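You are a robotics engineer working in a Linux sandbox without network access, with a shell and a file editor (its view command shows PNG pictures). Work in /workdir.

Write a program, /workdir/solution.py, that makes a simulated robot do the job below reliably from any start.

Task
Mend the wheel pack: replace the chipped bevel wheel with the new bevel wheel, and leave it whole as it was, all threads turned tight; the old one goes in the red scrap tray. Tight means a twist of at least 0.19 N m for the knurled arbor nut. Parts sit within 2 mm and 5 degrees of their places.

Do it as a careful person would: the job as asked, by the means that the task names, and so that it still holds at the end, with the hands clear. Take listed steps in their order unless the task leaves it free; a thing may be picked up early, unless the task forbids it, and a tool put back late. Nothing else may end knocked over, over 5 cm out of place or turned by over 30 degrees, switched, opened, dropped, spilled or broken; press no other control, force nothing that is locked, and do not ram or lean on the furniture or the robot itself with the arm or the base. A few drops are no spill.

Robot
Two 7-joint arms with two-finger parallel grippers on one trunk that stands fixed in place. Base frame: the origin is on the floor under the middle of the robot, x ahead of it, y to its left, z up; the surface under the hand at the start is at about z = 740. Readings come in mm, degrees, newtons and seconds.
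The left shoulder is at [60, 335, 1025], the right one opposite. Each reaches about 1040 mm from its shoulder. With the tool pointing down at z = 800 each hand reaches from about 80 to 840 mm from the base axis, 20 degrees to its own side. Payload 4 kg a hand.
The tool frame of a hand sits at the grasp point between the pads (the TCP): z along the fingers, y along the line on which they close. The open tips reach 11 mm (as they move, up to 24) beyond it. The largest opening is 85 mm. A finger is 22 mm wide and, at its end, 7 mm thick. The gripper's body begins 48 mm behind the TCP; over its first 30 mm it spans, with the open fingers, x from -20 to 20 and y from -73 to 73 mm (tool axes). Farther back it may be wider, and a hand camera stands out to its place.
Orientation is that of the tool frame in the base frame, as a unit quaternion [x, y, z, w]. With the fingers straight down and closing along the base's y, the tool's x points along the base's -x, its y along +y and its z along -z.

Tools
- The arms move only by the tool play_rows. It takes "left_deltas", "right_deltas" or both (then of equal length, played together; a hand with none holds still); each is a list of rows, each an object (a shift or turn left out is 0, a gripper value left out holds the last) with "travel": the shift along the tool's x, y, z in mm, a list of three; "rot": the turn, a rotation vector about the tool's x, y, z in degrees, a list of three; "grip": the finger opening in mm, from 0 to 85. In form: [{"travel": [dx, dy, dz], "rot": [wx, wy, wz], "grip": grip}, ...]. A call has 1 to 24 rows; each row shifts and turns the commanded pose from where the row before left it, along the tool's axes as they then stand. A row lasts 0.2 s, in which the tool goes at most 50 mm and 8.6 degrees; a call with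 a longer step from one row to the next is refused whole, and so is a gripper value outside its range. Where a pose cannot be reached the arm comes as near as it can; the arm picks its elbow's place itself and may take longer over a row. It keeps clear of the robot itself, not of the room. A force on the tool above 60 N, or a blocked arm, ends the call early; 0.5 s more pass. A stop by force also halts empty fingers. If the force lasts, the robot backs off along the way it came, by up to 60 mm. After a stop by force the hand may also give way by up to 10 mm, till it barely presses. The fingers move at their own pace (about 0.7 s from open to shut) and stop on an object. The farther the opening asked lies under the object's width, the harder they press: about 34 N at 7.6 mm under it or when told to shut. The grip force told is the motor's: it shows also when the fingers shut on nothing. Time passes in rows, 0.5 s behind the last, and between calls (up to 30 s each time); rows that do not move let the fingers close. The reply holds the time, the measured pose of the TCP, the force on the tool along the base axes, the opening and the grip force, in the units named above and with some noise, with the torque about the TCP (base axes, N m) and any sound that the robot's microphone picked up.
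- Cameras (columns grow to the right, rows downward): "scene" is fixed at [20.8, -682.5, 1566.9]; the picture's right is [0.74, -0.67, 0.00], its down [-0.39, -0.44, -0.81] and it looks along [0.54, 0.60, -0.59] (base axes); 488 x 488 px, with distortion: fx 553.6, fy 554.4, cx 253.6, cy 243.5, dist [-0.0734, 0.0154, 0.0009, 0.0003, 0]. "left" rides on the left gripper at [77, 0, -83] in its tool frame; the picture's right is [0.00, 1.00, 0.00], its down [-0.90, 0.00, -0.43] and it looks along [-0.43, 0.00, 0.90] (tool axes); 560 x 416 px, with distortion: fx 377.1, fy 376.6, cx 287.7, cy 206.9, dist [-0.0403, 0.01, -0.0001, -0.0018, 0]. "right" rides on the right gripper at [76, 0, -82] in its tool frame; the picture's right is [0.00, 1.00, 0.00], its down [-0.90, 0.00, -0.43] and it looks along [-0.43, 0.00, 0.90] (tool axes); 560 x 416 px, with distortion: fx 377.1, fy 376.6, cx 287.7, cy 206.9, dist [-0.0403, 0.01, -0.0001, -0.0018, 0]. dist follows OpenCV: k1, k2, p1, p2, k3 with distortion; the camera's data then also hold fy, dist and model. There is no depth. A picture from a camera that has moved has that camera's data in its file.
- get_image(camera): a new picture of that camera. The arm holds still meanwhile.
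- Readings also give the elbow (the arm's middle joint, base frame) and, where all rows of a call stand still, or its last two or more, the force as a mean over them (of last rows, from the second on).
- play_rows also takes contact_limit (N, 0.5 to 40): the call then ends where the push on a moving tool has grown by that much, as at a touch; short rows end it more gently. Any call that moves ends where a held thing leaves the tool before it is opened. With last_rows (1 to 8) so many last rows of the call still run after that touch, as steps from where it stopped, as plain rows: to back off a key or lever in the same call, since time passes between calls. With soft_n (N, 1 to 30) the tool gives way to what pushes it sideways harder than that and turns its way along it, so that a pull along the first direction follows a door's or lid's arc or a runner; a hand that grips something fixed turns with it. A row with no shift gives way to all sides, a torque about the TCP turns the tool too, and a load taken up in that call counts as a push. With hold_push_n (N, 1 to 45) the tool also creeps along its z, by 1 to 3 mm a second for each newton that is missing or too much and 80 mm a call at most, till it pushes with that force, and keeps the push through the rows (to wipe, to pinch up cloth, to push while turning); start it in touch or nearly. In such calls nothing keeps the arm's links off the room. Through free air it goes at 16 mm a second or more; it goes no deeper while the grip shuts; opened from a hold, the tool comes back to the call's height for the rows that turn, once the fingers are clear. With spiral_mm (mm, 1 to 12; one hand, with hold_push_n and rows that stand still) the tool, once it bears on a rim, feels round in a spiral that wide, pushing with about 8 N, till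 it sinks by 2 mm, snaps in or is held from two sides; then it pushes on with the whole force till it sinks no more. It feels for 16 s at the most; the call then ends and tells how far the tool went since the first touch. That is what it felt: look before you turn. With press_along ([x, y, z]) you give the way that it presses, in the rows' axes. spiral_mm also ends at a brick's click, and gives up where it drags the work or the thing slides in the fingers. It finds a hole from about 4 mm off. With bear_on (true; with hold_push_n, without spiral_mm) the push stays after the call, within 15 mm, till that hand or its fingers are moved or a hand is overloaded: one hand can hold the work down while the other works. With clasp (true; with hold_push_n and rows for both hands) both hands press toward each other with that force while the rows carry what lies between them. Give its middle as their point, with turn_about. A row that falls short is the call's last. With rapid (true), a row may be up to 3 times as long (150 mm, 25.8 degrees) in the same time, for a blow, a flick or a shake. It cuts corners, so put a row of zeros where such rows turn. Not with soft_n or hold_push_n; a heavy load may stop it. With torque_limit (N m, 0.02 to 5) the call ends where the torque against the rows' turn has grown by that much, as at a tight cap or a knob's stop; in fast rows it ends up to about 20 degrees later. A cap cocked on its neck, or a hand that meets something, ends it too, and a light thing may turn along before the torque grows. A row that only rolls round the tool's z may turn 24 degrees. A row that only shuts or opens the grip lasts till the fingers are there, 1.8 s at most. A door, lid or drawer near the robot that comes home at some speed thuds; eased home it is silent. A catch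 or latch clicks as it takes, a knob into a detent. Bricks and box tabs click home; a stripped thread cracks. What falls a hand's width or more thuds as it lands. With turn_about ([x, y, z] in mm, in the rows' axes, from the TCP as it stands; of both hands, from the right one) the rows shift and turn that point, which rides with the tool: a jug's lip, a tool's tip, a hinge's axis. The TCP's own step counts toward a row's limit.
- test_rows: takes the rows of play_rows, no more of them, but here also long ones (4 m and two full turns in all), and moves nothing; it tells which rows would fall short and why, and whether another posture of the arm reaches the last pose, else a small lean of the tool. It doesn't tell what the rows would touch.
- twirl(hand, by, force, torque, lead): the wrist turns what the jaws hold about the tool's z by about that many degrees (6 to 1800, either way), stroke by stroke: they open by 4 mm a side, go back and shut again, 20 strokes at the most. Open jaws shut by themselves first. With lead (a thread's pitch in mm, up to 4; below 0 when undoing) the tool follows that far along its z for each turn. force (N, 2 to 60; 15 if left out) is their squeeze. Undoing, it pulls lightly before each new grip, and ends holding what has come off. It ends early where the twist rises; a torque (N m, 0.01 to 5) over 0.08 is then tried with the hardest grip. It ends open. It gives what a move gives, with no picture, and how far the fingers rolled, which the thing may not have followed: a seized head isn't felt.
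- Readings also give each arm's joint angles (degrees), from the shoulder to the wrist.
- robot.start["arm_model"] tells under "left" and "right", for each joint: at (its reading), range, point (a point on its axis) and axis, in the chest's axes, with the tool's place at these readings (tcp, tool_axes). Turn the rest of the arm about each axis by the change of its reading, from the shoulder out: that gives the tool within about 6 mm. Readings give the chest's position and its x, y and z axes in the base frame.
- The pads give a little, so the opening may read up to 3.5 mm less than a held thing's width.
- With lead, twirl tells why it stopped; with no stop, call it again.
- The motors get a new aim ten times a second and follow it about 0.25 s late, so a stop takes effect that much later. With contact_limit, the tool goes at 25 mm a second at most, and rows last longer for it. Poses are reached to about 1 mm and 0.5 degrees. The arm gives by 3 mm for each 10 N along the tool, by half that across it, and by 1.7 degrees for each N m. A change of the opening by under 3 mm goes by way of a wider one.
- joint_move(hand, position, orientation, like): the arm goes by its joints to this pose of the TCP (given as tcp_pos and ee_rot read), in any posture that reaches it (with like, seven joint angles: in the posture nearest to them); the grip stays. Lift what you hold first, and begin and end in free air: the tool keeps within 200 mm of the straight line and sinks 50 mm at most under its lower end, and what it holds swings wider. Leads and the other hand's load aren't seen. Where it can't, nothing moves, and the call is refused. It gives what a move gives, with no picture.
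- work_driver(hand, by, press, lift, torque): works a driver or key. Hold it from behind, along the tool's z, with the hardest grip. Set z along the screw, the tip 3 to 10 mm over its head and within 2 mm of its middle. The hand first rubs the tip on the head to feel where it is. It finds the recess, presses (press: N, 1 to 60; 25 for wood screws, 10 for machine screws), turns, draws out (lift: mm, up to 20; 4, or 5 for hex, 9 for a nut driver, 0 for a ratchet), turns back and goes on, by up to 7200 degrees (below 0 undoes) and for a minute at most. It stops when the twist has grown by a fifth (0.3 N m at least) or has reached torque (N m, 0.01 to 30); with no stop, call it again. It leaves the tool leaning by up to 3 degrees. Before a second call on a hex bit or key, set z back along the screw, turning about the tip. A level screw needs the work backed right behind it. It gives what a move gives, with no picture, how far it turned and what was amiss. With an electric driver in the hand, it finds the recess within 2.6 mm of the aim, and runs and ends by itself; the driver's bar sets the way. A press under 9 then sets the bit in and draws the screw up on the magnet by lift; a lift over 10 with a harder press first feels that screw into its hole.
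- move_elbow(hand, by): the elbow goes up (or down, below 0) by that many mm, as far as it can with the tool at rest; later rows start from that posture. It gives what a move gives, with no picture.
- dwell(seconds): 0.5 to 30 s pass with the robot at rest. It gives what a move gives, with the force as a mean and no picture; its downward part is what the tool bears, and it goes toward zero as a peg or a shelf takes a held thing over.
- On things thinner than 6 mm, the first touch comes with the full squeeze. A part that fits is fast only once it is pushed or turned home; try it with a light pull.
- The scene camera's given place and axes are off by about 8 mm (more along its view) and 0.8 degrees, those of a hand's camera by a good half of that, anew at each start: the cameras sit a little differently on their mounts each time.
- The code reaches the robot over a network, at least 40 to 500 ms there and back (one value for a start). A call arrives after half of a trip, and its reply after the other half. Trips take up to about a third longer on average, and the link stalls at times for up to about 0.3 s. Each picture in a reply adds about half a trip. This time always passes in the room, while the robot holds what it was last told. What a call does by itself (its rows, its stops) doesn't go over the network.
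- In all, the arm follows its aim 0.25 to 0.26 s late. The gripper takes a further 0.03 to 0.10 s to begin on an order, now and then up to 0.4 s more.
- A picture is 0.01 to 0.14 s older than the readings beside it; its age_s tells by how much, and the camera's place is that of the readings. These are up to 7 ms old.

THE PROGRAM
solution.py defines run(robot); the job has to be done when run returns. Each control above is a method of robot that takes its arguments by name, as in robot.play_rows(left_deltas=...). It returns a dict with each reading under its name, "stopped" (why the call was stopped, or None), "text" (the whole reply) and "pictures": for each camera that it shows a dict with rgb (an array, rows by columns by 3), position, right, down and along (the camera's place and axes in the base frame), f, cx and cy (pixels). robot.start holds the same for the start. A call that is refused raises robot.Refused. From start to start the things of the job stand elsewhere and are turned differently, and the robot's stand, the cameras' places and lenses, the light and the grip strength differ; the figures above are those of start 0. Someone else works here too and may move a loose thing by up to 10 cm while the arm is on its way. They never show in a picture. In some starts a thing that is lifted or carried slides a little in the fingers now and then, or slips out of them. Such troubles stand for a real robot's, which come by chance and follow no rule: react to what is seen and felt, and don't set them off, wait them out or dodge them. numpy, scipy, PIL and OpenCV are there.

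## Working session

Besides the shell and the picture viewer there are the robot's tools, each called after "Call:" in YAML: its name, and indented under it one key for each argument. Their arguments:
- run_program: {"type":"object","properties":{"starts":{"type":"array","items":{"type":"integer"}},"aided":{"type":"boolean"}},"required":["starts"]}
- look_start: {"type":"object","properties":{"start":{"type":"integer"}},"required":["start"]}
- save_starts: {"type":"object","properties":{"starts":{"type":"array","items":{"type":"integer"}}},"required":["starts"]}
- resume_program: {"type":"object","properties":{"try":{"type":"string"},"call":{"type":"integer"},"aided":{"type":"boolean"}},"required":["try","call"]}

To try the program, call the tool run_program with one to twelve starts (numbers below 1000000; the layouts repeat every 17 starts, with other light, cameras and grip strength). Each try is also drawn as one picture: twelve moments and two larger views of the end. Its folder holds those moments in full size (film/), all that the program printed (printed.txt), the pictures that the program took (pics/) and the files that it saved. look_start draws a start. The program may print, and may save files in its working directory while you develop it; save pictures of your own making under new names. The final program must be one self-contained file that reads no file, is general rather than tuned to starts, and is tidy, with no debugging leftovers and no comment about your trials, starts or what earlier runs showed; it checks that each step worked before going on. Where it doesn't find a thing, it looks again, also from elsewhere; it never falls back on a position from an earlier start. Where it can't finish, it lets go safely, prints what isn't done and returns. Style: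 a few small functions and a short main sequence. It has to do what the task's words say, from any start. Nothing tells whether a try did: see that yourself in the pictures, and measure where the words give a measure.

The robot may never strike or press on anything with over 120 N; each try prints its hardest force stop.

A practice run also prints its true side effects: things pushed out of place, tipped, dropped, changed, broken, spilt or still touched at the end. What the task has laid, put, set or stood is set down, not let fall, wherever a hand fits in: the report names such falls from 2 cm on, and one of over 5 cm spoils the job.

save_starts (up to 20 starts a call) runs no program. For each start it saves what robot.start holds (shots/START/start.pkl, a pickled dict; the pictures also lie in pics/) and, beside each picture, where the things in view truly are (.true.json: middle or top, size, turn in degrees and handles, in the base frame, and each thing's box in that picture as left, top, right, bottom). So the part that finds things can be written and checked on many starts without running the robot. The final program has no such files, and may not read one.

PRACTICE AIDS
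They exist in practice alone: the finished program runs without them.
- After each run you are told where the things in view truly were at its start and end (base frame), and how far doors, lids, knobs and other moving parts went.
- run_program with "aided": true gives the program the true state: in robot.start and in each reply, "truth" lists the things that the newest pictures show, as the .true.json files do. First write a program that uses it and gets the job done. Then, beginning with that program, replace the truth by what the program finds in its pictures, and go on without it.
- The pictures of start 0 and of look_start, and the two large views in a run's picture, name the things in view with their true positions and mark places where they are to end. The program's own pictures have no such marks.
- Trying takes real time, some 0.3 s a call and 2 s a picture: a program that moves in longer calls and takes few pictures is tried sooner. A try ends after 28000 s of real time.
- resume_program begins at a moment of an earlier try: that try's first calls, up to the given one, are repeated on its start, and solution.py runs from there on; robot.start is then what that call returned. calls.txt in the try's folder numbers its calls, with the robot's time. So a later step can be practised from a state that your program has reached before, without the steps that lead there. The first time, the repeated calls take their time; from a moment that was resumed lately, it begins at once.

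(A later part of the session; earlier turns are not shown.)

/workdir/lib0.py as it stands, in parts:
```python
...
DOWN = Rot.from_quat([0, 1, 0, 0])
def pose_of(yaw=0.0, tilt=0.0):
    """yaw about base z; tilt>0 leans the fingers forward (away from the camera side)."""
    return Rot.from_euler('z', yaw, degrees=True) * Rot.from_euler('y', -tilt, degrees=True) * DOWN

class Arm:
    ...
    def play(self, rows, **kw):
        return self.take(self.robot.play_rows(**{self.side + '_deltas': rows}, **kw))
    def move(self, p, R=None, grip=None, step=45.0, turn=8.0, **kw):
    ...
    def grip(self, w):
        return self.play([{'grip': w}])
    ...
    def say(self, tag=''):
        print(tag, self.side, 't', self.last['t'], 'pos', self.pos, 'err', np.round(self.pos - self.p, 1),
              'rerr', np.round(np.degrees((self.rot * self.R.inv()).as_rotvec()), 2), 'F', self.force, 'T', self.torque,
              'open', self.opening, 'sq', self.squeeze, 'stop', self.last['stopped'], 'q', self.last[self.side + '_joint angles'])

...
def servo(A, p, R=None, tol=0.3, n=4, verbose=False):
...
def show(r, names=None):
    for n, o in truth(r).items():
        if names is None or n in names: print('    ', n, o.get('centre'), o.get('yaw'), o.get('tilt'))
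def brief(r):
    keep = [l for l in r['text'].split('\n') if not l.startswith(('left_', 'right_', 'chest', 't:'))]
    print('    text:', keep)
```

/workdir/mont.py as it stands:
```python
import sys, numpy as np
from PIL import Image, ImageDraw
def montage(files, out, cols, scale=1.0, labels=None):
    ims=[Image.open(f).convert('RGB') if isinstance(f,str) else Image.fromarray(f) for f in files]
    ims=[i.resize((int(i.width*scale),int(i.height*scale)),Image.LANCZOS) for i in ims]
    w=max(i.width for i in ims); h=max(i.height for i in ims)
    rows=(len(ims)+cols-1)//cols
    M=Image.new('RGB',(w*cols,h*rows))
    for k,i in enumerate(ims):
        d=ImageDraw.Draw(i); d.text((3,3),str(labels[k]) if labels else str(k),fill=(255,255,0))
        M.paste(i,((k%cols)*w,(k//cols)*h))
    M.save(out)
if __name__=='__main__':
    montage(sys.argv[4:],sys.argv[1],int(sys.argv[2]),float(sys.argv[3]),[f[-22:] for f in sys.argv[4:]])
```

Call:
resume_program:
  try: "runs/004_start0"
  call: 17
  aided: true

```text
start 0: the program ran to its end; ended at 371 s after 12 calls; force stops 0; side effects: none; picture: runs/005_start0/film.png
truly, at the start (base frame, mm): flute wheel middle [555.0, 28.0, 804.0], turned -90.0 degrees; bevel wheel middle [359.0, 107.0, 750.0], turned -114.0 degrees; middle spacer middle [555.0, 28.0, 854.0], turned -90.0 degrees; cup wheel middle [555.0, 28.0, 876.0], turned -90.0 degrees; long spacer middle [555.0, 28.0, 886.0], turned -90.0 degrees; knurled arbor nut middle [555.0, 28.0, 911.0], turned -90.0 degrees; chipped bevel wheel middle [555.0, 28.0, 836.0], turned -90.0 degrees; red scrap tray inside top [694.0, -284.0, 744.0], turned 72.0 degrees
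truly, at the end (base frame, mm): flute wheel middle [555.0, 28.0, 804.0], turned -90.0 degrees; bevel wheel middle [359.0, 107.0, 750.0], turned -114.0 degrees; middle spacer middle [555.0, 28.0, 854.0], turned -90.0 degrees; cup wheel middle [555.0, 28.0, 876.0], turned -90.0 degrees; long spacer middle [555.0, 28.0, 886.0], turned -90.0 degrees; knurled arbor nut middle [555.0, 28.0, 917.0], turned -117.0 degrees; chipped bevel wheel middle [555.0, 28.0, 836.0], turned -90.0 degrees; red scrap tray inside top [694.0, -284.0, 744.0], turned 72.0 degrees; leaflet middle [763.0, 41.0, 873.0], turned -94.0 degrees; red scrap tray middle [694.0, -284.0, 754.0], turned -108.0 degrees
twirl left t 153.3 pos [554.4  28.2 935. ] err [-0.7  0.   3.7] rerr [ 0.3  -0.71 20.25] F [ 0.2 -0.4 -0.2] T [0.   0.03 0.  ] open 64.2 sq 0.0 stop None q [49.2, 44.1, 36.6, 67.7, -25.1, 75.2, -165.0]
    text: ['fingers rolled: -740.0', 'strokes: 5']
     knurled arbor nut [555.0, 28.0, 917.0] 60.0 0
twirl left t 228.4 pos [552.7  29.5 938. ] err [-2.4  1.3  6.7] rerr [ 0.14 -0.51 19.42] F [-0.1  1.3 -0.1] T [ 0.01 -0.05  0.  ] open 64.2 sq 0.1 stop None q [48.4, 43.5, 35.0, 67.7, -24.1, 75.3, -164.7]
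    text: ['fingers rolled: -720.0', 'strokes: 5']
     knurled arbor nut [555.0, 28.0, 917.0] -117.0 0
twirl left t 305.7 pos [554.6  28.  941.5] err [-0.5 -0.2 10.2] rerr [  -0.19   -0.6  -117.46] F [0.1 0.1 0. ] T [-0.03  0.01  0.  ] open 64.2 sq 0.1 stop None q [32.4, 41.3, 2.5, 65.3, -1.9, 73.4, -42.6]
    text: ['fingers rolled: -405.0', 'strokes: 6']
     knurled arbor nut [555.0, 28.0, 917.0] -117.0 0
twirl left t 364.9 pos [555.4  28.2 948.9] err [ 0.3  0.  17.6] rerr [ -0.73  -0.28 -67.43] F [ 0.4 -0.9  1. ] T [-0.01 -0.05  0.01] open 0.0 sq 26.7 stop the grip shut on nothing q [37.5, 41.4, 13.8, 64.5, -10.3, 75.4, -87.2]
    text: ['fingers rolled: -451.0', 'strokes: 4', 'stopped: the grip shut on nothing']
     knurled arbor nut [555.0, 28.0, 917.0] -117.0 0
 left t 366.6 pos [555.8  28.7 988.4] err [ 0.4  0.5 -0.5] rerr [0. 0. 0.] F [-0.7 -0.2  0.1] T [ 0.01 -0.01 -0.04] open 0.0 sq 26.9 stop None q [37.2, 40.0, 14.1, 59.5, -10.0, 81.6, -87.7]
     knurled arbor nut [555.0, 28.0, 917.0] -117.0 0
 left t 371.0 pos [555.   28.3 989. ] err [-0.4  0.1  0.1] rerr [0.11 0.   0.11] F [ 0.5 -0.1  0.4] T [0.01 0.   0.01] open 0.0 sq 27.0 stop None q [60.9, 63.1, 95.9, 60.9, -68.3, 107.6, -175.4]
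     knurled arbor nut [555.0, 28.0, 917.0] -117.0 0
```

```bash
cd /workdir; python3 mont.py view/a.png 3 1 $(ls runs/005_start0/pics/*left.png | tail -n 6) ; ls runs/005_start0/pics runs/005_start0/film; cat runs/005_start0/calls.txt
```

```text
runs/005_start0/film:
00_0s.png
01_5s.png
02_11s.png
03_11s.png
04_17s.png
05_81s.png
06_153s.png
07_229s.png
08_306s.png
09_306s.png
10_365s.png
11_371s.png

runs/005_start0/pics:
025_left.json
025_left.png
028_left.json
028_left.png
031_left.json
031_left.png
034_left.json
034_left.png
036_left.json
036_left.png
038_left.json
038_left.png
1 2.8 s play_rows
2 4.4 s play_rows
3 5.2 s play_rows
4 6.0 s play_rows
5 6.8 s play_rows
6 7.7 s play_rows
7 8.9 s play_rows
8 9.7 s play_rows
9 10.6 s play_rows
10 11.3 s play_rows
11 12.2 s play_rows
12 13.0 s play_rows
13 13.2 s get_image
14 15.0 s play_rows
15 16.6 s dwell
16 16.7 s get_image
17 81.0 s twirl
18 153.3 s twirl
19 153.5 s get_image
20 228.4 s twirl
21 228.6 s get_image
22 305.7 s twirl
23 305.9 s get_image
24 364.9 s twirl
25 365.1 s get_image
26 366.6 s play_rows
27 366.7 s get_image
28 371.0 s play_rows
29 371.2 s get_image
```

View /workdir/view/a.png

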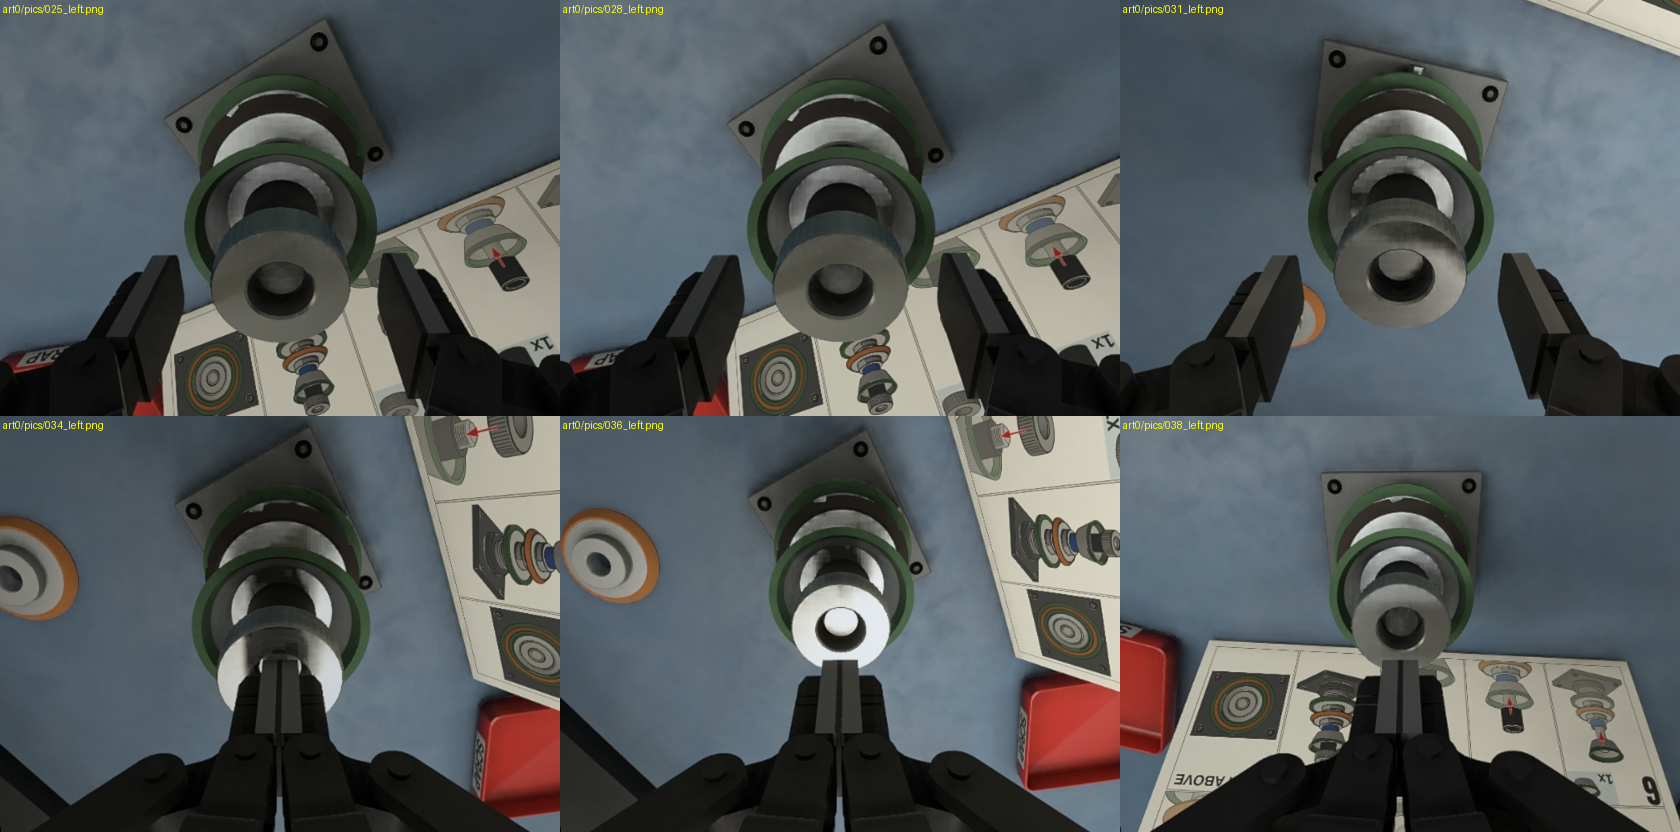

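```bash
cd /workdir; cat > ex3.py <<'E'
def run(robot):
    L = Arm(robot, 'left'); L.say()
    c = np.array([555., 28., 0]); Z = np.array([0, 0, 1.])
    def yaw(): return np.degrees(np.arctan2(*(L.rot * DOWN.inv()).apply([1, 0, 0])[1::-1]))
    print('yaw', yaw())
    y = yaw()
    for k in range(8):
        y -= 24
        L.move(c + Z * 932, pose_of(y, 0), turn=8.4)
    servo(L, c + Z * 932, tol=0.6); L.say()
    L.grip(30); L.say('grip')
    for k in range(14):
        r = L.play([{'rot': [0, 0, -20], 'travel': [0, 0, -0.08]}, {}, {}]); L.say('turn'); brief(r); show(r, ['knurled arbor nut'])
        if k % 3 == 0: 
            r = robot.get_image(camera='left'); show(r, ['knurled arbor nut'])
    for k in range(6):
        r = L.play([{'travel': [0, 0, -1]}, {}, {}]); L.say('pull'); brief(r)
        r = robot.get_image(camera='left'); show(r, ['knurled arbor nut'])
E
cat lib0.py ex3.py > solution.py
```

```text
(no output)
```

Call:
resume_program:
  try: "runs/005_start0"
  call: 18
  aided: true

```text
start 0: the program ran to its end; ended at 197 s after 45 calls; force stops 0; side effects: wp nut is still touched; picture: runs/006_start0/film.png
truly, at the start (base frame, mm): flute wheel middle [555.0, 28.0, 804.0], turned -90.0 degrees; bevel wheel middle [359.0, 107.0, 750.0], turned -114.0 degrees; middle spacer middle [555.0, 28.0, 854.0], turned -90.0 degrees; cup wheel middle [555.0, 28.0, 876.0], turned -90.0 degrees; long spacer middle [555.0, 28.0, 886.0], turned -90.0 degrees; knurled arbor nut middle [555.0, 28.0, 911.0], turned -90.0 degrees; chipped bevel wheel middle [555.0, 28.0, 836.0], turned -90.0 degrees; red scrap tray inside top [694.0, -284.0, 744.0], turned 72.0 degrees
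truly, at the end (base frame, mm): flute wheel middle [555.0, 28.0, 804.0], turned -90.0 degrees; bevel wheel middle [359.0, 107.0, 750.0], turned -114.0 degrees; middle spacer middle [555.0, 28.0, 854.0], turned -90.0 degrees; cup wheel middle [555.0, 28.0, 876.0], turned -90.0 degrees; long spacer middle [555.0, 28.0, 886.0], turned -90.0 degrees; knurled arbor nut middle [552.0, 32.0, 924.0], turned -69.0 degrees; chipped bevel wheel middle [555.0, 28.0, 836.0], turned -90.0 degrees; red scrap tray inside top [694.0, -284.0, 744.0], turned 72.0 degrees; leaflet middle [763.0, 41.0, 873.0], turned -94.0 degrees; red scrap tray middle [694.0, -284.0, 754.0], turned -108.0 degrees
554.9  28.6 933.1] err [ 0.5 -0.1  1.2] rerr [   0.74   -0.9  -131.69] F [ 5.4 -5.9 -0.8] T [-0.09 -0.07 -0.02] open 41.7 sq 33.3 stop None q [60.8, 78.6, 115.4, 69.1, -88.4, 116.9, -175.6]
    text: ['left hand out of reach, approached as far as the arm can: row 1 (row 1: joint 6, 7 at its end (1 is at the shoulder); short by 1.0 mm and 20.0 degrees)', "left joints allow a turn about the tool's z of: [350.0, 0.0]"]
     knurled arbor nut [555.0, 29.0, 918.0] -70.0 1
pull left t 189.4 pos [555.   28.6 933.1] err [ 0.6 -0.1  1.2] rerr [   0.66   -0.71 -131.69] F [ 7.9 -5.1 -2.7] T [-0.1  -0.1  -0.02] open 41.7 sq 33.8 stop None q [61.0, 78.0, 114.3, 69.0, -87.4, 116.1, -175.6]
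    text: ["left joints allow a turn about the tool's z of: [350.0, 0.0]"]
     knurled arbor nut [555.0, 29.0, 918.0] -70.0 1
pull left t 190.8 pos [554.9  28.7 933.6] err [0.5 0.  1.7] rerr [   0.66   -0.71 -131.69] F [ 7.6 -7.  -3.3] T [-0.07 -0.1   0.03] open 41.7 sq 33.8 stop None q [61.0, 77.9, 114.3, 68.9, -87.3, 116.1, -175.6]
    text: ["left joints allow a turn about the tool's z of: [350.0, 0.0]"]
     knurled arbor nut [555.0, 29.0, 918.0] -70.0 1
pull left t 192.3 pos [554.8  28.9 933.9] err [0.4 0.2 2. ] rerr [   0.87   -0.95 -131.69] F [ 8.1 -6.7 -3.3] T [-0.14 -0.17 -0.05] open 41.7 sq 33.7 stop None q [61.4, 77.4, 113.4, 69.3, -86.4, 115.3, -175.4]
    text: ["left joints allow a turn about the tool's z of: [350.0, 0.0]"]
     knurled arbor nut [555.0, 29.0, 919.0] -70.0 1
pull left t 193.7 pos [555.   28.9 935.3] err [0.6 0.2 3.4] rerr [   0.6    -0.85 -131.69] F [ 6.  -6.  -3.2] T [-0.15 -0.16  0.  ] open 41.7 sq 33.5 stop None q [60.8, 78.3, 115.4, 68.9, -88.2, 117.0, -175.6]
    text: ["left joints allow a turn about the tool's z of: [350.0, 0.0]"]
     knurled arbor nut [555.0, 29.0, 920.0] -70.0 1
pull left t 195.2 pos [554.9  28.9 935.4] err [0.5 0.2 3.5] rerr [   0.74   -0.9  -131.69] F [ 8.3 -8.9 -6.5] T [-0.18 -0.14  0.  ] open 41.7 sq 33.6 stop None q [60.9, 78.3, 115.4, 69.1, -88.1, 116.9, -175.5]
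    text: ["left joints allow a turn about the tool's z of: [350.0, 0.0]"]
     knurled arbor nut [554.0, 29.0, 921.0] -70.0 1
pull left t 196.6 pos [552.6  32.1 938.7] err [-1.8  3.4  6.8] rerr [   0.44   -0.47 -131.46] F [-0.2  0.2 -0.2] T [-0.01 -0.01 -0.04] open 41.7 sq 33.8 stop None q [60.7, 78.0, 115.5, 68.9, -87.5, 117.4, -175.4]
    text: ["left joints allow a turn about the tool's z of: [350.0, 0.0]"]
     knurled arbor nut [552.0, 32.0, 924.0] -69.0 1
```

```bash
cd /workdir; grep -v "text: \[\]" $(ls -d runs/* | tail -1)/printed.txt | cut -c1-230
```

```text
 left t 153.3 pos [554.8  28.2 935.6] err [0. 0. 0.] rerr [0. 0. 0.] F [ 0.2  0.  -0.3] T [0.   0.01 0.02] open 64.2 sq 0.0 stop None q [49.0, 44.2, 36.4, 67.4, -25.1, 75.5, -164.9]
yaw -29.657040110900244
 left t 167.7 pos [554.5  28.8 931.3] err [ 0.1  0.1 -0.6] rerr [-0.04 -0.11 -0.18] F [ 0.6 -0.4 -0.7] T [ 0.03 -0.01 -0.01] open 64.2 sq 0.1 stop None q [26.6, 42.2, -9.4, 66.3, 6.6, 71.9, 6.2]
grip left t 169.0 pos [554.4  28.7 931.6] err [-0.   0.  -0.3] rerr [-0.19 -0.17 -0.18] F [0.2 0.1 0.1] T [-0.03  0.01  0.01] open 42.1 sq 33.7 stop None q [26.5, 42.2, -9.4, 66.3, 6.6, 71.9, 6.2]
turn left t 170.2 pos [554.3  28.3 931.6] err [-0.1 -0.4 -0.3] rerr [ 0.03 -0.26 20.09] F [-0.2 -0.5  0.1] T [-0.03  0.01  0.03] open 42.1 sq 33.4 stop None q [34.4, 41.6, 6.0, 66.7, -3.9, 71.8, -7.1]
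    text: ["left joints allow a turn about the tool's z of: [210.0, -190.0]"]
     knurled arbor nut [555.0, 28.0, 917.0] 81.0 0
     knurled arbor nut [555.0, 28.0, 917.0] 81.0 0
turn left t 171.7 pos [554.   28.6 931.6] err [-0.4 -0.1 -0.3] rerr [-0.15 -0.07 40.17] F [ 0.  -0.7  0. ] T [-0.04  0.    0.  ] open 42.1 sq 33.2 stop None q [41.7, 42.3, 21.1, 67.2, -14.7, 72.9, -19.9]
    text: ["left joints allow a turn about the tool's z of: [230.0, -180.0]"]
     knurled arbor nut [555.0, 29.0, 917.0] 101.0 0
turn left t 173.0 pos [554.4  28.4 931.9] err [-0.  -0.3  0. ] rerr [ 0.22 -0.09 60.19] F [-0.2 -0.6  0.1] T [-0.01 -0.05 -0.03] open 42.1 sq 33.4 stop None q [48.8, 44.6, 36.1, 67.1, -25.0, 75.7, -33.3]
    text: ["left joints allow a turn about the tool's z of: [250.0, -160.0]"]
     knurled arbor nut [555.0, 29.0, 917.0] 122.0 0
turn left t 174.3 pos [554.6  28.4 931.9] err [ 0.2 -0.3  0. ] rerr [-1.200e-01  4.000e-02  8.019e+01] F [ 0.5  0.1 -0.3] T [ 0.   -0.01  0.01] open 41.7 sq 33.5 stop None q [54.4, 47.9, 50.1, 67.7, -35.5, 79.2, -46.6]
    text: ["left joints allow a turn about the tool's z of: [270.0, -140.0]"]
     knurled arbor nut [555.0, 29.0, 917.0] 142.0 0
     knurled arbor nut [555.0, 29.0, 917.0] 142.0 0
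turn left t 175.8 pos [554.8  28.1 931.9] err [ 0.4 -0.6  0. ] rerr [-5.0000e-02 -1.2000e-01  1.0007e+02] F [-0.7 -2.3 -0.3] T [-0.06  0.02  0.  ] open 41.7 sq 33.7 stop None q [58.9, 52.7, 64.0, 67.6, -45.8, 84.6, -60.7]
    text: ["left joints allow a turn about the tool's z of: [290.0, -120.0]"]
     knurled arbor nut [555.0, 29.0, 917.0] 162.0 0
turn left t 177.1 pos [554.9  28.1 932.3] err [ 0.5 -0.6  0.4] rerr [-8.0000e-02  1.8000e-01  1.2005e+02] F [ 1.  -3.  -0.7] T [-0.06 -0.03  0.01] open 41.7 sq 33.9 stop None q [61.6, 58.3, 76.9, 67.9, -56.1, 91.2, -75.5]
    text: ["left joints allow a turn about the tool's z of: [310.0, -100.0]"]
     knurled arbor nut [555.0, 29.0, 917.0] -178.0 0
turn left t 178.5 pos [554.9  28.  932.2] err [ 0.5 -0.7  0.3] rerr [-3.3000e-01 -3.0000e-02  1.4009e+02] F [ 1.9 -2.7 -1. ] T [-0.02  0.    0.04] open 41.7 sq 33.4 stop None q [62.5, 60.6, 81.9, 68.2, -60.0, 93.7, -93.8]
    text: ["left joints allow a turn about the tool's z of: [330.0, -80.0]"]
     knurled arbor nut [555.0, 29.0, 917.0] -158.0 0
     knurled arbor nut [555.0, 29.0, 917.0] -158.0 0
turn left t 180.1 pos [555.2  28.1 932. ] err [ 0.8 -0.6  0.1] rerr [-3.0000e-01  1.2000e-01  1.5981e+02] F [ 0.8 -3.7 -0.9] T [-0.1  -0.07 -0.03] open 41.7 sq 33.2 stop None q [62.8, 62.9, 86.4, 68.2, -63.6, 96.5, -112.1]
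    text: ["left joints allow a turn about the tool's z of: [350.0, -60.0]"]
     knurled arbor nut [555.0, 29.0, 917.0] -138.0 0
turn left t 181.4 pos [555.2  28.1 932.4] err [ 0.8 -0.6  0.5] rerr [ -0.3   -0.27 179.82] F [ 1.9 -2.3 -0.2] T [-0.04  0.   -0.02] open 41.7 sq 34.0 stop None q [62.9, 64.9, 90.0, 67.8, -66.5, 99.1, -131.4]
    text: ["left joints allow a turn about the tool's z of: [360.0, -40.0]"]
     knurled arbor nut [555.0, 29.0, 917.0] -118.0 0
turn left t 182.8 pos [555.4  28.3 932. ] err [ 1.  -0.4  0.1] rerr [ 2.1000e-01  9.0000e-02 -1.6002e+02] F [-0.4 -0.1 -0.5] T [ 0.03 -0.02 -0.03] open 41.7 sq 33.8 stop None q [63.0, 67.1, 94.1, 67.9, -69.8, 101.7, -150.4]
    text: ["left joints allow a turn about the tool's z of: [360.0, -20.0]"]
     knurled arbor nut [555.0, 29.0, 917.0] -98.0 0
     knurled arbor nut [555.0, 29.0, 917.0] -98.0 0
turn left t 184.4 pos [555.7  28.7 933.1] err [1.3 0.  1.2] rerr [  -0.     -0.   -139.83] F [-0.1  0.2 -2.2] T [0.   0.02 0.  ] open 41.7 sq 34.0 stop None q [62.6, 69.0, 97.6, 67.6, -72.9, 104.5, -169.9]
    text: ["left joints allow a turn about the tool's z of: [360.0, 0.0]"]
     knurled arbor nut [555.0, 29.0, 918.0] -78.0 0
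turn left t 186.3 pos [555.2  28.7 932.9] err [0.8 0.  1. ] rerr [   0.41   -0.15 -132.38] F [ 1.4 -1.9 -1. ] T [-0.04 -0.06  0.01] open 41.7 sq 33.7 stop None q [60.4, 78.6, 115.3, 68.0, -88.3, 117.3, -175.4]
    text: ['left hand out of reach, approached as far as the arm can: row 1 (row 1: joint 6, 7 at its end (1 is at the shoulder); short by 2.0 mm and 12.0 degrees)', "left joints allow a turn about the tool's z of: [350.0, 0.0]"]
     knurled arbor nut [555.0, 28.0, 918.0] -70.0 0
turn left t 187.1 pos [555.   28.5 933.1] err [ 0.6 -0.2  1.2] rerr [   0.44   -0.48 -131.92] F [ 5.4 -2.9 -1.7] T [-0.07 -0.06  0.01] open 41.7 sq 33.5 stop None q [60.6, 78.6, 115.4, 68.5, -88.3, 117.1, -175.6]
    text: ['left hand out of reach, approached as far as the arm can: row 1 (row 1: joint 6, 7 at its end (1 is at the shoulder); short by 1.0 mm and 20.0 degrees)', "left joints allow a turn about the tool's z of: [350.0, 0.0]"]
     knurled arbor nut [555.0, 29.0, 918.0] -70.0 1
     knurled arbor nut [555.0, 29.0, 918.0] -70.0 1
turn left t 188.2 pos [554.9  28.6 933.1] err [ 0.5 -0.1  1.2] rerr [   0.74   -0.9  -131.69] F [ 5.4 -5.9 -0.8] T [-0.09 -0.07 -0.02] open 41.7 sq 33.3 stop None q [60.8, 78.6, 115.4, 69.1, -88.4, 116.9, -175.6]
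    text: ['left hand out of reach, approached as far as the arm can: row 1 (row 1: joint 6, 7 at its end (1 is at the shoulder); short by 1.0 mm and 20.0 degrees)', "left joints allow a turn about the tool's z of: [350.0, 0.0]"]
     knurled arbor nut [555.0, 29.0, 918.0] -70.0 1
pull left t 189.4 pos [555.   28.6 933.1] err [ 0.6 -0.1  1.2] rerr [   0.66   -0.71 -131.69] F [ 7.9 -5.1 -2.7] T [-0.1  -0.1  -0.02] open 41.7 sq 33.8 stop None q [61.0, 78.0, 114.3, 69.0, -87.4, 116.1, -175.6]
    text: ["left joints allow a turn about the tool's z of: [350.0, 0.0]"]
     knurled arbor nut [555.0, 29.0, 918.0] -70.0 1
pull left t 190.8 pos [554.9  28.7 933.6] err [0.5 0.  1.7] rerr [   0.66   -0.71 -131.69] F [ 7.6 -7.  -3.3] T [-0.07 -0.1   0.03] open 41.7 sq 33.8 stop None q [61.0, 77.9, 114.3, 68.9, -87.3, 116.1, -175.6]
    text: ["left joints allow a turn about the tool's z of: [350.0, 0.0]"]
     knurled arbor nut [555.0, 29.0, 918.0] -70.0 1
pull left t 192.3 pos [554.8  28.9 933.9] err [0.4 0.2 2. ] rerr [   0.87   -0.95 -131.69] F [ 8.1 -6.7 -3.3] T [-0.14 -0.17 -0.05] open 41.7 sq 33.7 stop None q [61.4, 77.4, 113.4, 69.3, -86.4, 115.3, -175.4]
    text: ["left joints allow a turn about the tool's z of: [350.0, 0.0]"]
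     knurled arbor nut [555.0, 29.0, 919.0] -70.0 1
pull left t 193.7 pos [555.   28.9 935.3] err [0.6 0.2 3.4] rerr [   0.6    -0.85 -131.69] F [ 6.  -6.  -3.2] T [-0.15 -0.16  0.  ] open 41.7 sq 33.5 stop None q [60.8, 78.3, 115.4, 68.9, -88.2, 117.0, -175.6]
    text: ["left joints allow a turn about the tool's z of: [350.0, 0.0]"]
     knurled arbor nut [555.0, 29.0, 920.0] -70.0 1
pull left t 195.2 pos [554.9  28.9 935.4] err [0.5 0.2 3.5] rerr [   0.74   -0.9  -131.69] F [ 8.3 -8.9 -6.5] T [-0.18 -0.14  0.  ] open 41.7 sq 33.6 stop None q [60.9, 78.3, 115.4, 69.1, -88.1, 116.9, -175.5]
    text: ["left joints allow a turn about the tool's z of: [350.0, 0.0]"]
     knurled arbor nut [554.0, 29.0, 921.0] -70.0 1
pull left t 196.6 pos [552.6  32.1 938.7] err [-1.8  3.4  6.8] rerr [   0.44   -0.47 -131.46] F [-0.2  0.2 -0.2] T [-0.01 -0.01 -0.04] open 41.7 sq 33.8 stop None q [60.7, 78.0, 115.5, 68.9, -87.5, 117.4, -175.4]
    text: ["left joints allow a turn about the tool's z of: [350.0, 0.0]"]
     knurled arbor nut [552.0, 32.0, 924.0] -69.0 1
```

```bash
cd /workdir; cat > ex3.py <<'E'
def run(robot):
    for side, c in (('left', [555., 28, 1000]), ('right', [655., -22, 960])):
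        L = Arm(robot, side); home = L.p.copy()
        c = np.array(c)
        def s(tag): print(tag, L.last['t'], np.round(L.pos - c, 1), L.last[side + '_joint angles'], L.last[side + '_elbow'], L.last['stopped'])
        L.move(c, pose_of(0, 0)); s('at')
        for rep in range(2):
            L.play([{'rot': [0, 0, -24]}] * 5); s('pure -120')
            L.play([{'rot': [0, 0, 24]}] * 5); s('pure +120')
        L.play([{'rot': [0, 0, -24], 'travel': [0, 0, -0.08]}] * 5); s('lead -120')
        L.play([{'rot': [0, 0, 24], 'travel': [0, 0, 0.08]}] * 5); s('lead +120')
        L.play([{'rot': [0, 0, -8]}] * 15); s('slow -120')
        L.play([{'rot': [0, 0, 8]}] * 15); s('slow +120')
        L.play([{'rot': [0, 0, -24]}] * 8); s('pure -192')
        L.play([{'rot': [0, 0, 24]}] * 8); s('pure +192')
        for d in (0.3, 0.3, 0.3, 0.3, -0.3, -0.3, -0.3, -0.3, 1, -1, 1, -1):
            L.play([{'travel': [-d, 0, 0]}]); print('   dx', d, np.round(L.pos - c, 1))
        L.move(home)
E
cat lib0.py ex3.py > solution.py
```

```text
(no output)
```

Call:
run_program:
  starts: [0]

```text
start 0: the program ran to its end; ended at 94 s after 48 calls; force stops 0; side effects: none; picture: runs/007_start0/film.png
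truly, at the start (base frame, mm): flute wheel middle [555.0, 28.0, 804.0], turned -90.0 degrees; bevel wheel middle [359.0, 107.0, 750.0], turned -114.0 degrees; middle spacer middle [555.0, 28.0, 854.0], turned -90.0 degrees; cup wheel middle [555.0, 28.0, 876.0], turned -90.0 degrees; long spacer middle [555.0, 28.0, 886.0], turned -90.0 degrees; knurled arbor nut middle [555.0, 28.0, 911.0], turned -90.0 degrees; chipped bevel wheel middle [555.0, 28.0, 836.0], turned -90.0 degrees; red scrap tray inside top [694.0, -284.0, 744.0], turned 72.0 degrees
truly, at the end (base frame, mm): flute wheel middle [555.0, 28.0, 804.0], turned -90.0 degrees; bevel wheel middle [359.0, 107.0, 750.0], turned -114.0 degrees; middle spacer middle [555.0, 28.0, 854.0], turned -90.0 degrees; cup wheel middle [555.0, 28.0, 876.0], turned -90.0 degrees; long spacer middle [555.0, 28.0, 886.0], turned -90.0 degrees; knurled arbor nut middle [555.0, 28.0, 911.0], turned -90.0 degrees; chipped bevel wheel middle [555.0, 28.0, 836.0], turned -90.0 degrees; red scrap tray inside top [694.0, -284.0, 744.0], turned 72.0 degrees; leaflet middle [763.0, 41.0, 873.0], turned -94.0 degrees; red scrap tray middle [694.0, -284.0, 754.0], turned -108.0 degrees
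.3] [20.8, 41.5, -23.6, 57.5, 15.5, 83.6, 139.6] [322.9, 237.2, 1342.3] None
lead -120 15.5 [-0.3 -0.5 -0.5] [57.3, 49.4, 65.5, 59.3, -43.7, 93.5, 54.3] [246.1, 65.2, 1294.1] None
lead +120 17.7 [-0.1  0.9 -0.6] [20.6, 41.6, -23.8, 57.5, 15.6, 83.6, 139.5] [320.5, 239.2, 1338.6] None
slow -120 21.3 [-0.8 -0.4 -0.4] [32.1, 39.4, 1.6, 58.0, -0.9, 82.5, 29.1] [289.0, 188.5, 1348.5] None
slow +120 24.9 [-0.7 -0.3 -0.6] [20.5, 41.7, -24.4, 57.4, 16.0, 83.8, 139.3] [323.5, 237.8, 1342.4] None
pure -192 28.5 [-1.2 -0.3  0.1] [56.5, 48.3, 62.6, 59.3, -41.7, 92.6, -19.0] [241.9, 68.8, 1300.4] None
pure +192 31.8 [-0.9 -0.4 -0.1] [7.9, 52.2, -64.5, 56.5, 45.4, 93.0, 123.6] [387.1, 292.6, 1288.9] None
   dx 0.3 [-0.8 -0.4  0. ]
   dx 0.3 [-0.5 -0.5 -0.8]
   dx 0.3 [ 0. -1. -1.]
   dx 0.3 [ 1.4 -0.9 -0.8]
   dx -0.3 [ 0.8 -0.2 -0.8]
   dx -0.3 [ 0.8 -0.3 -0.8]
   dx -0.3 [ 0.  -0.9 -1. ]
   dx -0.3 [-1.  -0.4 -1. ]
   dx 1 [-0.2 -0.9 -0.6]
   dx -1 [-1.1 -0.5 -0.8]
   dx 1 [ 0.7 -0.2 -0.6]
   dx -1 [-1.  -0.2 -0.6]
at 46.4 [ 0.1 -1.8 -0.4] [27.4, 57.9, 1.2, 28.4, -1.1, 93.9, 153.3] [381.1, -170.4, 1248.6] None
pure -120 50.8 [-0.7 -1.  -0.5] [16.3, 73.4, -103.6, 27.7, 94.1, 110.9, 175.7] [448.2, -229.2, 1150.7] None
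pure +120 53.5 [ 0.  -1.2  0.6] [19.8, 60.3, -35.8, 28.7, 30.8, 95.2, 64.5] [403.9, -214.9, 1234.6] None
pure -120 56.9 [-0.8 -0.2 -1.4] [15.6, 72.2, -97.4, 28.5, 87.7, 108.8, 175.0] [447.3, -237.8, 1159.0] None
pure +120 59.6 [-1.1  0.2 -0.8] [21.6, 59.2, -26.6, 29.1, 22.8, 94.0, 66.6] [395.0, -204.2, 1241.6] None
lead -120 63.0 [-1.  -0.4 -1.4] [15.7, 72.2, -97.4, 28.3, 87.8, 108.9, 175.1] [446.5, -234.8, 1162.3] None
lead +120 65.7 [-0.8 -0.4 -0.8] [21.6, 59.2, -26.3, 29.0, 22.5, 94.1, 66.9] [396.3, -201.3, 1241.5] None
slow -120 71.6 [-0.5 -1.  -1.4] [15.3, 71.3, -93.3, 28.8, 83.6, 107.5, 175.3] [445.9, -237.0, 1167.2] None
slow +120 75.2 [-1.3 -0.5 -1.4] [15.5, 70.5, -89.5, 28.3, 80.2, 106.8, 55.6] [445.4, -237.5, 1173.3] None
pure -192 78.9 [-1.4 -0.5 -1.6] [15.7, 73.6, -104.0, 29.2, 94.0, 110.7, 175.0] [450.7, -232.0, 1149.7] None
pure +192 82.6 [-2.1 -0.1 -0.3] [30.5, 56.9, 13.2, 30.7, -11.1, 92.8, 5.3] [368.5, -156.0, 1254.8] None
   dx 0.3 [-2.  -0.2 -1.3]
   dx 0.3 [-2.7 -1.  -0.8]
   dx 0.3 [-2.6 -1.  -0.8]
   dx 0.3 [-2.6 -1.  -0.9]
   dx -0.3 [-2.6 -1.  -0.8]
   dx -0.3 [-1.9 -1.8 -2.1]
   dx -0.3 [-2.  -1.6 -2. ]
   dx -0.3 [-1.1 -0.9 -2. ]
   dx 1 [-3.2 -0.7 -0.8]
   dx -1 [-1.3 -1.  -1.4]
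   dx 1 [-3.  -0.8 -0.8]
   dx -1 [-1.3 -1.1 -1.8]
```

```bash
cd /workdir; cat $(ls -d runs/* | tail -1)/printed.txt | cut -c1-230 | head -36
```

```text
at 2.8 [-2.4  0.4  1.2] [20.5, 41.4, -24.4, 57.5, 16.0, 84.0, 138.9] [321.2, 238.3, 1341.8] None
pure -120 5.7 [-0.5  0.  -0.2] [57.5, 49.4, 65.9, 59.7, -44.0, 93.4, 54.7] [242.6, 61.2, 1295.3] None
pure +120 8.6 [-0.3 -0.1 -1. ] [20.9, 41.6, -23.4, 57.4, 15.3, 83.6, 139.5] [319.0, 236.4, 1343.8] None
pure -120 10.8 [ 0.2  0.8 -0.4] [57.5, 49.4, 66.1, 59.9, -44.2, 93.3, 54.7] [241.1, 62.5, 1292.8] None
pure +120 12.9 [-0.1  0.5 -0.3] [20.8, 41.5, -23.6, 57.5, 15.5, 83.6, 139.6] [322.9, 237.2, 1342.3] None
lead -120 15.5 [-0.3 -0.5 -0.5] [57.3, 49.4, 65.5, 59.3, -43.7, 93.5, 54.3] [246.1, 65.2, 1294.1] None
lead +120 17.7 [-0.1  0.9 -0.6] [20.6, 41.6, -23.8, 57.5, 15.6, 83.6, 139.5] [320.5, 239.2, 1338.6] None
slow -120 21.3 [-0.8 -0.4 -0.4] [32.1, 39.4, 1.6, 58.0, -0.9, 82.5, 29.1] [289.0, 188.5, 1348.5] None
slow +120 24.9 [-0.7 -0.3 -0.6] [20.5, 41.7, -24.4, 57.4, 16.0, 83.8, 139.3] [323.5, 237.8, 1342.4] None
pure -192 28.5 [-1.2 -0.3  0.1] [56.5, 48.3, 62.6, 59.3, -41.7, 92.6, -19.0] [241.9, 68.8, 1300.4] None
pure +192 31.8 [-0.9 -0.4 -0.1] [7.9, 52.2, -64.5, 56.5, 45.4, 93.0, 123.6] [387.1, 292.6, 1288.9] None
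   dx 0.3 [-0.8 -0.4  0. ]
   dx 0.3 [-0.5 -0.5 -0.8]
   dx 0.3 [ 0. -1. -1.]
   dx 0.3 [ 1.4 -0.9 -0.8]
   dx -0.3 [ 0.8 -0.2 -0.8]
   dx -0.3 [ 0.8 -0.3 -0.8]
   dx -0.3 [ 0.  -0.9 -1. ]
   dx -0.3 [-1.  -0.4 -1. ]
   dx 1 [-0.2 -0.9 -0.6]
   dx -1 [-1.1 -0.5 -0.8]
   dx 1 [ 0.7 -0.2 -0.6]
   dx -1 [-1.  -0.2 -0.6]
at 46.4 [ 0.1 -1.8 -0.4] [27.4, 57.9, 1.2, 28.4, -1.1, 93.9, 153.3] [381.1, -170.4, 1248.6] None
pure -120 50.8 [-0.7 -1.  -0.5] [16.3, 73.4, -103.6, 27.7, 94.1, 110.9, 175.7] [448.2, -229.2, 1150.7] None
pure +120 53.5 [ 0.  -1.2  0.6] [19.8, 60.3, -35.8, 28.7, 30.8, 95.2, 64.5] [403.9, -214.9, 1234.6] None
pure -120 56.9 [-0.8 -0.2 -1.4] [15.6, 72.2, -97.4, 28.5, 87.7, 108.8, 175.0] [447.3, -237.8, 1159.0] None
pure +120 59.6 [-1.1  0.2 -0.8] [21.6, 59.2, -26.6, 29.1, 22.8, 94.0, 66.6] [395.0, -204.2, 1241.6] None
lead -120 63.0 [-1.  -0.4 -1.4] [15.7, 72.2, -97.4, 28.3, 87.8, 108.9, 175.1] [446.5, -234.8, 1162.3] None
lead +120 65.7 [-0.8 -0.4 -0.8] [21.6, 59.2, -26.3, 29.0, 22.5, 94.1, 66.9] [396.3, -201.3, 1241.5] None
slow -120 71.6 [-0.5 -1.  -1.4] [15.3, 71.3, -93.3, 28.8, 83.6, 107.5, 175.3] [445.9, -237.0, 1167.2] None
slow +120 75.2 [-1.3 -0.5 -1.4] [15.5, 70.5, -89.5, 28.3, 80.2, 106.8, 55.6] [445.4, -237.5, 1173.3] None
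pure -192 78.9 [-1.4 -0.5 -1.6] [15.7, 73.6, -104.0, 29.2, 94.0, 110.7, 175.0] [450.7, -232.0, 1149.7] None
pure +192 82.6 [-2.1 -0.1 -0.3] [30.5, 56.9, 13.2, 30.7, -11.1, 92.8, 5.3] [368.5, -156.0, 1254.8] None
   dx 0.3 [-2.  -0.2 -1.3]
   dx 0.3 [-2.7 -1.  -0.8]
```

```bash
cd /workdir; cat > lib0.py <<'E'
import numpy as np, cv2, pickle, time
from scipy.spatial.transform import Rotation as Rot
np.set_printoptions(suppress=True, precision=2, linewidth=200)
DOWN = Rot.from_quat([0, 1, 0, 0])
Z = np.array([0, 0, 1.])

def pose_of(yaw=0.0, tilt=0.0):
    return Rot.from_euler('z', yaw, degrees=True) * Rot.from_euler('y', -tilt, degrees=True) * DOWN

class Arm:
    def __init__(self, robot, side):
        self.robot, self.side = robot, side
        self.take(robot.start)
    def take(self, r):
        s = self.side
        self.last = r
        self.pos = np.array(r[s + '_tcp_pos'], float)
        self.rot = Rot.from_quat(r[s + '_ee_rot'])
        self.force = np.array(r.get(s + '_mean force', r[s + '_force']), float)
        self.torque = np.array(r[s + '_ft_torque'], float)
        self.opening = r[s + '_opening']
        self.squeeze = r[s + '_grasp_force']
        return r
    @property
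    def yaw(self):
        y = self.rot.apply([0, 1, 0]); return np.degrees(np.arctan2(-y[0], y[1]))
    def rows_to(self, p, R, step=45.0, turn=8.0):
        p = np.array(p, float)
        rv = (self.rot.inv() * R).as_rotvec()
        n = int(max(1, np.ceil(np.linalg.norm(p - self.pos) / step), np.ceil(np.degrees(np.linalg.norm(rv)) / turn)))
        d = (p - self.pos) / n
        return [{'travel': (self.rot * Rot.from_rotvec(rv * k / n)).inv().apply(d).tolist(), 'rot': np.degrees(rv / n).tolist()} for k in range(n)]
    def play(self, rows, **kw):
        return self.take(self.robot.play_rows(**{self.side + '_deltas': rows}, **kw))
    def move(self, p, R=None, grip=None, step=45.0, turn=8.0, **kw):
        R = self.rot if R is None else R
        rows = self.rows_to(p, R, step, turn)
        if grip is not None:
            rows[0]['grip'] = grip
        for i in range(0, len(rows), 24):
            r = self.play(rows[i:i + 24], **kw)
            if r['stopped']: break
        return r
    def shift(self, d, **kw):
        return self.move(self.pos + d, **kw)
    def servo(self, p, R=None, tol=0.4, n=5, **kw):
        R = self.rot if R is None else R
        self.move(p, R, **kw)
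        for k in range(n):
            e = p - self.pos
            if np.linalg.norm(e) < tol: break
            self.move(self.pos + e * (0.6 if np.linalg.norm(e) < 2 else 0.8), R)
    def grip(self, w):
        return self.play([{'grip': w}])
    def feel(self):
        return self.take(self.robot.dwell(seconds=0.5))
    def look(self):
        return self.robot.get_image(camera=self.side)['pictures'][self.side]
    def say(self, tag='', part=None, q=False):
        r = self.last
        extra = [l for l in r['text'].split('\n') if not l.startswith(('left_', 'right_', 'chest', 't:')) and 'joints allow' not in l]
        s = ''
        if part:
            o = truth(r).get(part)
            if o: s = f"| {o['centre']} {o['yaw']} {o['tilt']}"
        tilt = np.degrees(np.arccos(-self.rot.apply(Z)[2].clip(-1, 1)))
        print(tag, r['t'], self.pos, f'y{self.yaw:.1f} t{tilt:.1f}', 'F', self.force, 'T', self.torque, self.opening, self.squeeze, r[self.side + '_joint angles'] if q else '', extra or '', s)

def truth(r):
    t = r.get('truth') or []
    if isinstance(t, dict): t = t.get('things', t)
    return {o['name']: o for o in t}
NUT='knurled arbor nut'; LONG='long spacer'; CUP='cup wheel'; MID='middle spacer'; OLD='chipped bevel wheel'; NEW='bevel wheel'
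E
cat > ex3.py <<'E'
def run(robot):
    L = Arm(robot, 'left'); L.say(q=True)
    c = np.array([555., 28., 0])
    L.move(c + Z * 933, pose_of(0))
    L.servo(c + Z * 933, pose_of(0)); L.look(); L.say('at', NUT, q=True)
    L.grip(30); L.say('grip', NUT)
    for k in range(4):
        L.play([{'rot': [0, 0, -8]}] * 3 + [{}, {}]); L.say('turn', NUT)
    for k in range(4):
        L.play([{'travel': [0, 0, -2]}, {}, {}]); L.say('pull', NUT)
E
cat lib0.py ex3.py > solution.py
```

```text
(no output)
```

Call:
resume_program:
  try: "runs/005_start0"
  call: 20
  aided: true

```text
start 0: the program ran to its end; ended at 207 s after 17 calls; force stops 0; side effects: wp nut is still touched; picture: runs/008_start0/film.png
truly, at the start (base frame, mm): flute wheel middle [555.0, 28.0, 804.0], turned -90.0 degrees; bevel wheel middle [359.0, 107.0, 750.0], turned -114.0 degrees; middle spacer middle [555.0, 28.0, 854.0], turned -90.0 degrees; cup wheel middle [555.0, 28.0, 876.0], turned -90.0 degrees; long spacer middle [555.0, 28.0, 886.0], turned -90.0 degrees; knurled arbor nut middle [555.0, 28.0, 911.0], turned -90.0 degrees; chipped bevel wheel middle [555.0, 28.0, 836.0], turned -90.0 degrees; red scrap tray inside top [694.0, -284.0, 744.0], turned 72.0 degrees
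truly, at the end (base frame, mm): flute wheel middle [555.0, 28.0, 804.0], turned -90.0 degrees; bevel wheel middle [359.0, 107.0, 750.0], turned -114.0 degrees; middle spacer middle [555.0, 28.0, 854.0], turned -90.0 degrees; cup wheel middle [555.0, 28.0, 876.0], turned -90.0 degrees; long spacer middle [555.0, 28.0, 886.0], turned -90.0 degrees; knurled arbor nut middle [555.0, 28.0, 917.0], turned 80.0 degrees; chipped bevel wheel middle [555.0, 28.0, 836.0], turned -90.0 degrees; red scrap tray inside top [694.0, -284.0, 744.0], turned 72.0 degrees; leaflet middle [763.0, 41.0, 873.0], turned -94.0 degrees; red scrap tray middle [694.0, -284.0, 754.0], turned -108.0 degrees
 189.9 [555.   27.5 941.3] y-29.7 t0.6 F [ 0.2  0.  -1.7] T [ 0.05  0.   -0.01] 42.8 33.6 [48.7, 43.8, 35.7, 66.8, -24.3, 76.0, -165.6] ['fingers rolled: -360.0', 'strokes: 3', 'stopped: it has come off its thread and is still held'] 
at 196.6 [555.2  28.1 931.2] y-0.1 t0.0 F [ 3.1  3.  13.2] T [ 0.05 -0.06  0.03] 41.4 29.3 [62.3, 61.5, 83.0, 67.7, -61.0, 94.8, -175.1]  | [555.0, 28.0, 917.0] 75.0 0
grip 198.1 [555.2  28.1 931.2] y-0.1 t0.0 F [0.34 0.83 0.11] T [-0.04  0.   -0.05] 41.4 29.2   | [555.0, 28.0, 917.0] 75.0 0
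turn 199.4 [555.1  28.2 931.1] y5.4 t0.3 F [ 5.3 -0.3  9.7] T [-0.08 -0.06 -0.24] 41.4 29.9  ['left hand out of reach, approached as far as the arm can: row 2 (row 2: joint 6, 7 at its end (1 is at the shoulder); short by 2.0 mm and 7.0 degrees)'] | [555.0, 28.0, 917.0] 80.0 0
turn 200.2 [554.8  28.3 931. ] y5.8 t0.4 F [ 6.2 -1.4  9.6] T [ 0.02 -0.15 -0.31] 41.4 29.8  ['left hand out of reach, approached as far as the arm can: row 1 (row 1: joint 6, 7 at its end (1 is at the shoulder); short by 1.0 mm and 8.0 degrees)'] | [555.0, 28.0, 917.0] 80.0 0
turn 201.1 [554.8  28.3 931. ] y6.0 t0.5 F [ 8.  -4.7  9.3] T [ 0.   -0.15 -0.23] 41.4 30.4  ['left hand out of reach, approached as far as the arm can: row 1 (row 1: joint 6, 7 at its end (1 is at the shoulder); short by 1.0 mm and 8.0 degrees)'] | [555.0, 28.0, 917.0] 80.0 0
turn 201.9 [554.7  28.4 930.7] y6.3 t0.9 F [12.  -7.   8.9] T [ 0.05 -0.1  -0.26] 41.4 29.8  ['left hand out of reach, approached as far as the arm can: row 1 (row 1: joint 6, 7 at its end (1 is at the shoulder); short by 1.0 mm and 8.0 degrees)'] | [555.0, 28.0, 917.0] 80.0 0
pull 203.1 [554.7  28.4 930.7] y6.3 t0.9 F [11.8  -6.64  6.17] T [ 0.03 -0.17 -0.26] 41.4 29.4   | [555.0, 28.0, 917.0] 80.0 0
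pull 204.4 [554.7  28.4 930.8] y6.3 t0.9 F [10.47 -7.63  3.15] T [-0.02 -0.16 -0.23] 41.4 29.7   | [555.0, 28.0, 917.0] 80.0 0
pull 205.7 [554.7  28.4 930.8] y6.3 t0.9 F [10.59 -7.8   0.05] T [-0.06 -0.26 -0.21] 41.4 29.7   | [555.0, 28.0, 917.0] 80.0 0
pull 206.9 [554.7  28.4 930.8] y6.3 t0.9 F [11.26 -7.77 -3.18] T [-0.09 -0.31 -0.19] 41.4 29.7   | [555.0, 28.0, 917.0] 80.0 0
```

```bash
cd /workdir; cat > ex4.py <<'E'
def tip(w):
    return 11 + np.sqrt(57.15**2 - (37.04 - (85 - w) / 2)**2) - 43.53

def put(L, xy, foot_to_tcp, w, name):
    L.move([L.pos[0], L.pos[1], 930 + foot_to_tcp], step=10); L.say('lifted', name); L.look()
    L.move([xy[0], xy[1], L.pos[2]], pose_of(0))
    L.move([xy[0], xy[1], 740 + foot_to_tcp + 8], pose_of(0)); L.look()
    L.shift(-Z * 14, step=2, contact_limit=4); L.say('down', name)
    L.grip(min(85, w + 20)); L.say('open', name)
    L.shift(Z * 40); L.look(); L.say('up', name)
    L.move([xy[0], xy[1], 980])

def run(robot):
    L = Arm(robot, 'left')
    c = np.array([555., 28., 0])
    L.move(c + Z * 980, pose_of(0), grip=56)
    L.servo(c + Z * 927, pose_of(0)); L.say('at', NUT)
    r = L.grip(30); L.say('grip', NUT); print(r['left_force'], r.get('left_mean force'))
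    for k in range(6):
        L.play([{'rot': [0, 0, -1]}]); L.say('break', NUT)
    z = 927
    for k in range(20):
        L.servo(c + Z * z, pose_of(0), tol=0.6) if k else None
        L.grip(30)
        L.play([{'rot': [0, 0, -8], 'travel': [0, 0, -1.25 * 8 / 360]}] * 15); z += 0.42
        if k % 3 == 2 or k > 12:
            L.say('turned', NUT)
            z0 = L.pos[2]
            r = L.play([{'travel': [0, 0, -2]}] * 6, contact_limit=6); L.say('pull', NUT)
            if not r['stopped']: break
        L.grip(56)
    put(L, (400, -20), 24, 44, NUT)
    L.servo(c + Z * 960, pose_of(0)); L.look()
    L.grip(50)
    L.servo(c + Z * (892 + tip(32))); L.look(); L.grip(20); L.say('grip', LONG)
    put(L, (400, -100), 22 + tip(32), 32, LONG)
    L.servo(c + Z * 960, pose_of(0), grip=85); L.look()
    L.servo(c + Z * (880 + tip(75))); L.look(); L.grip(60); L.say('grip', CUP)
    put(L, (450, 200), 18 + tip(75), 75, CUP)
    L.servo(c + Z * 960, pose_of(0), grip=50); L.look()
    L.servo(c + Z * 885, pose_of(0))
    L.move(c + Z * (850 + tip(34)), step=2, contact_limit=4); L.say('deep'); L.look(); L.grip(20); L.say('grip', MID)
    put(L, (450, 300), 4 + tip(34), 34, MID)
    L.servo(c + Z * 960, pose_of(0), grip=60); L.look()
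    L.servo(c + Z * 885, pose_of(0))
    L.move(c + Z * 850, step=2, contact_limit=4); L.say('palm'); L.look()
    L.move(c + Z * 980)
    L.move([c[0]-100, c[1], 930], pose_of(0, 60), grip=85); L.look()
E
cat lib0.py ex4.py > solution.py
```

```text
(no output)
```

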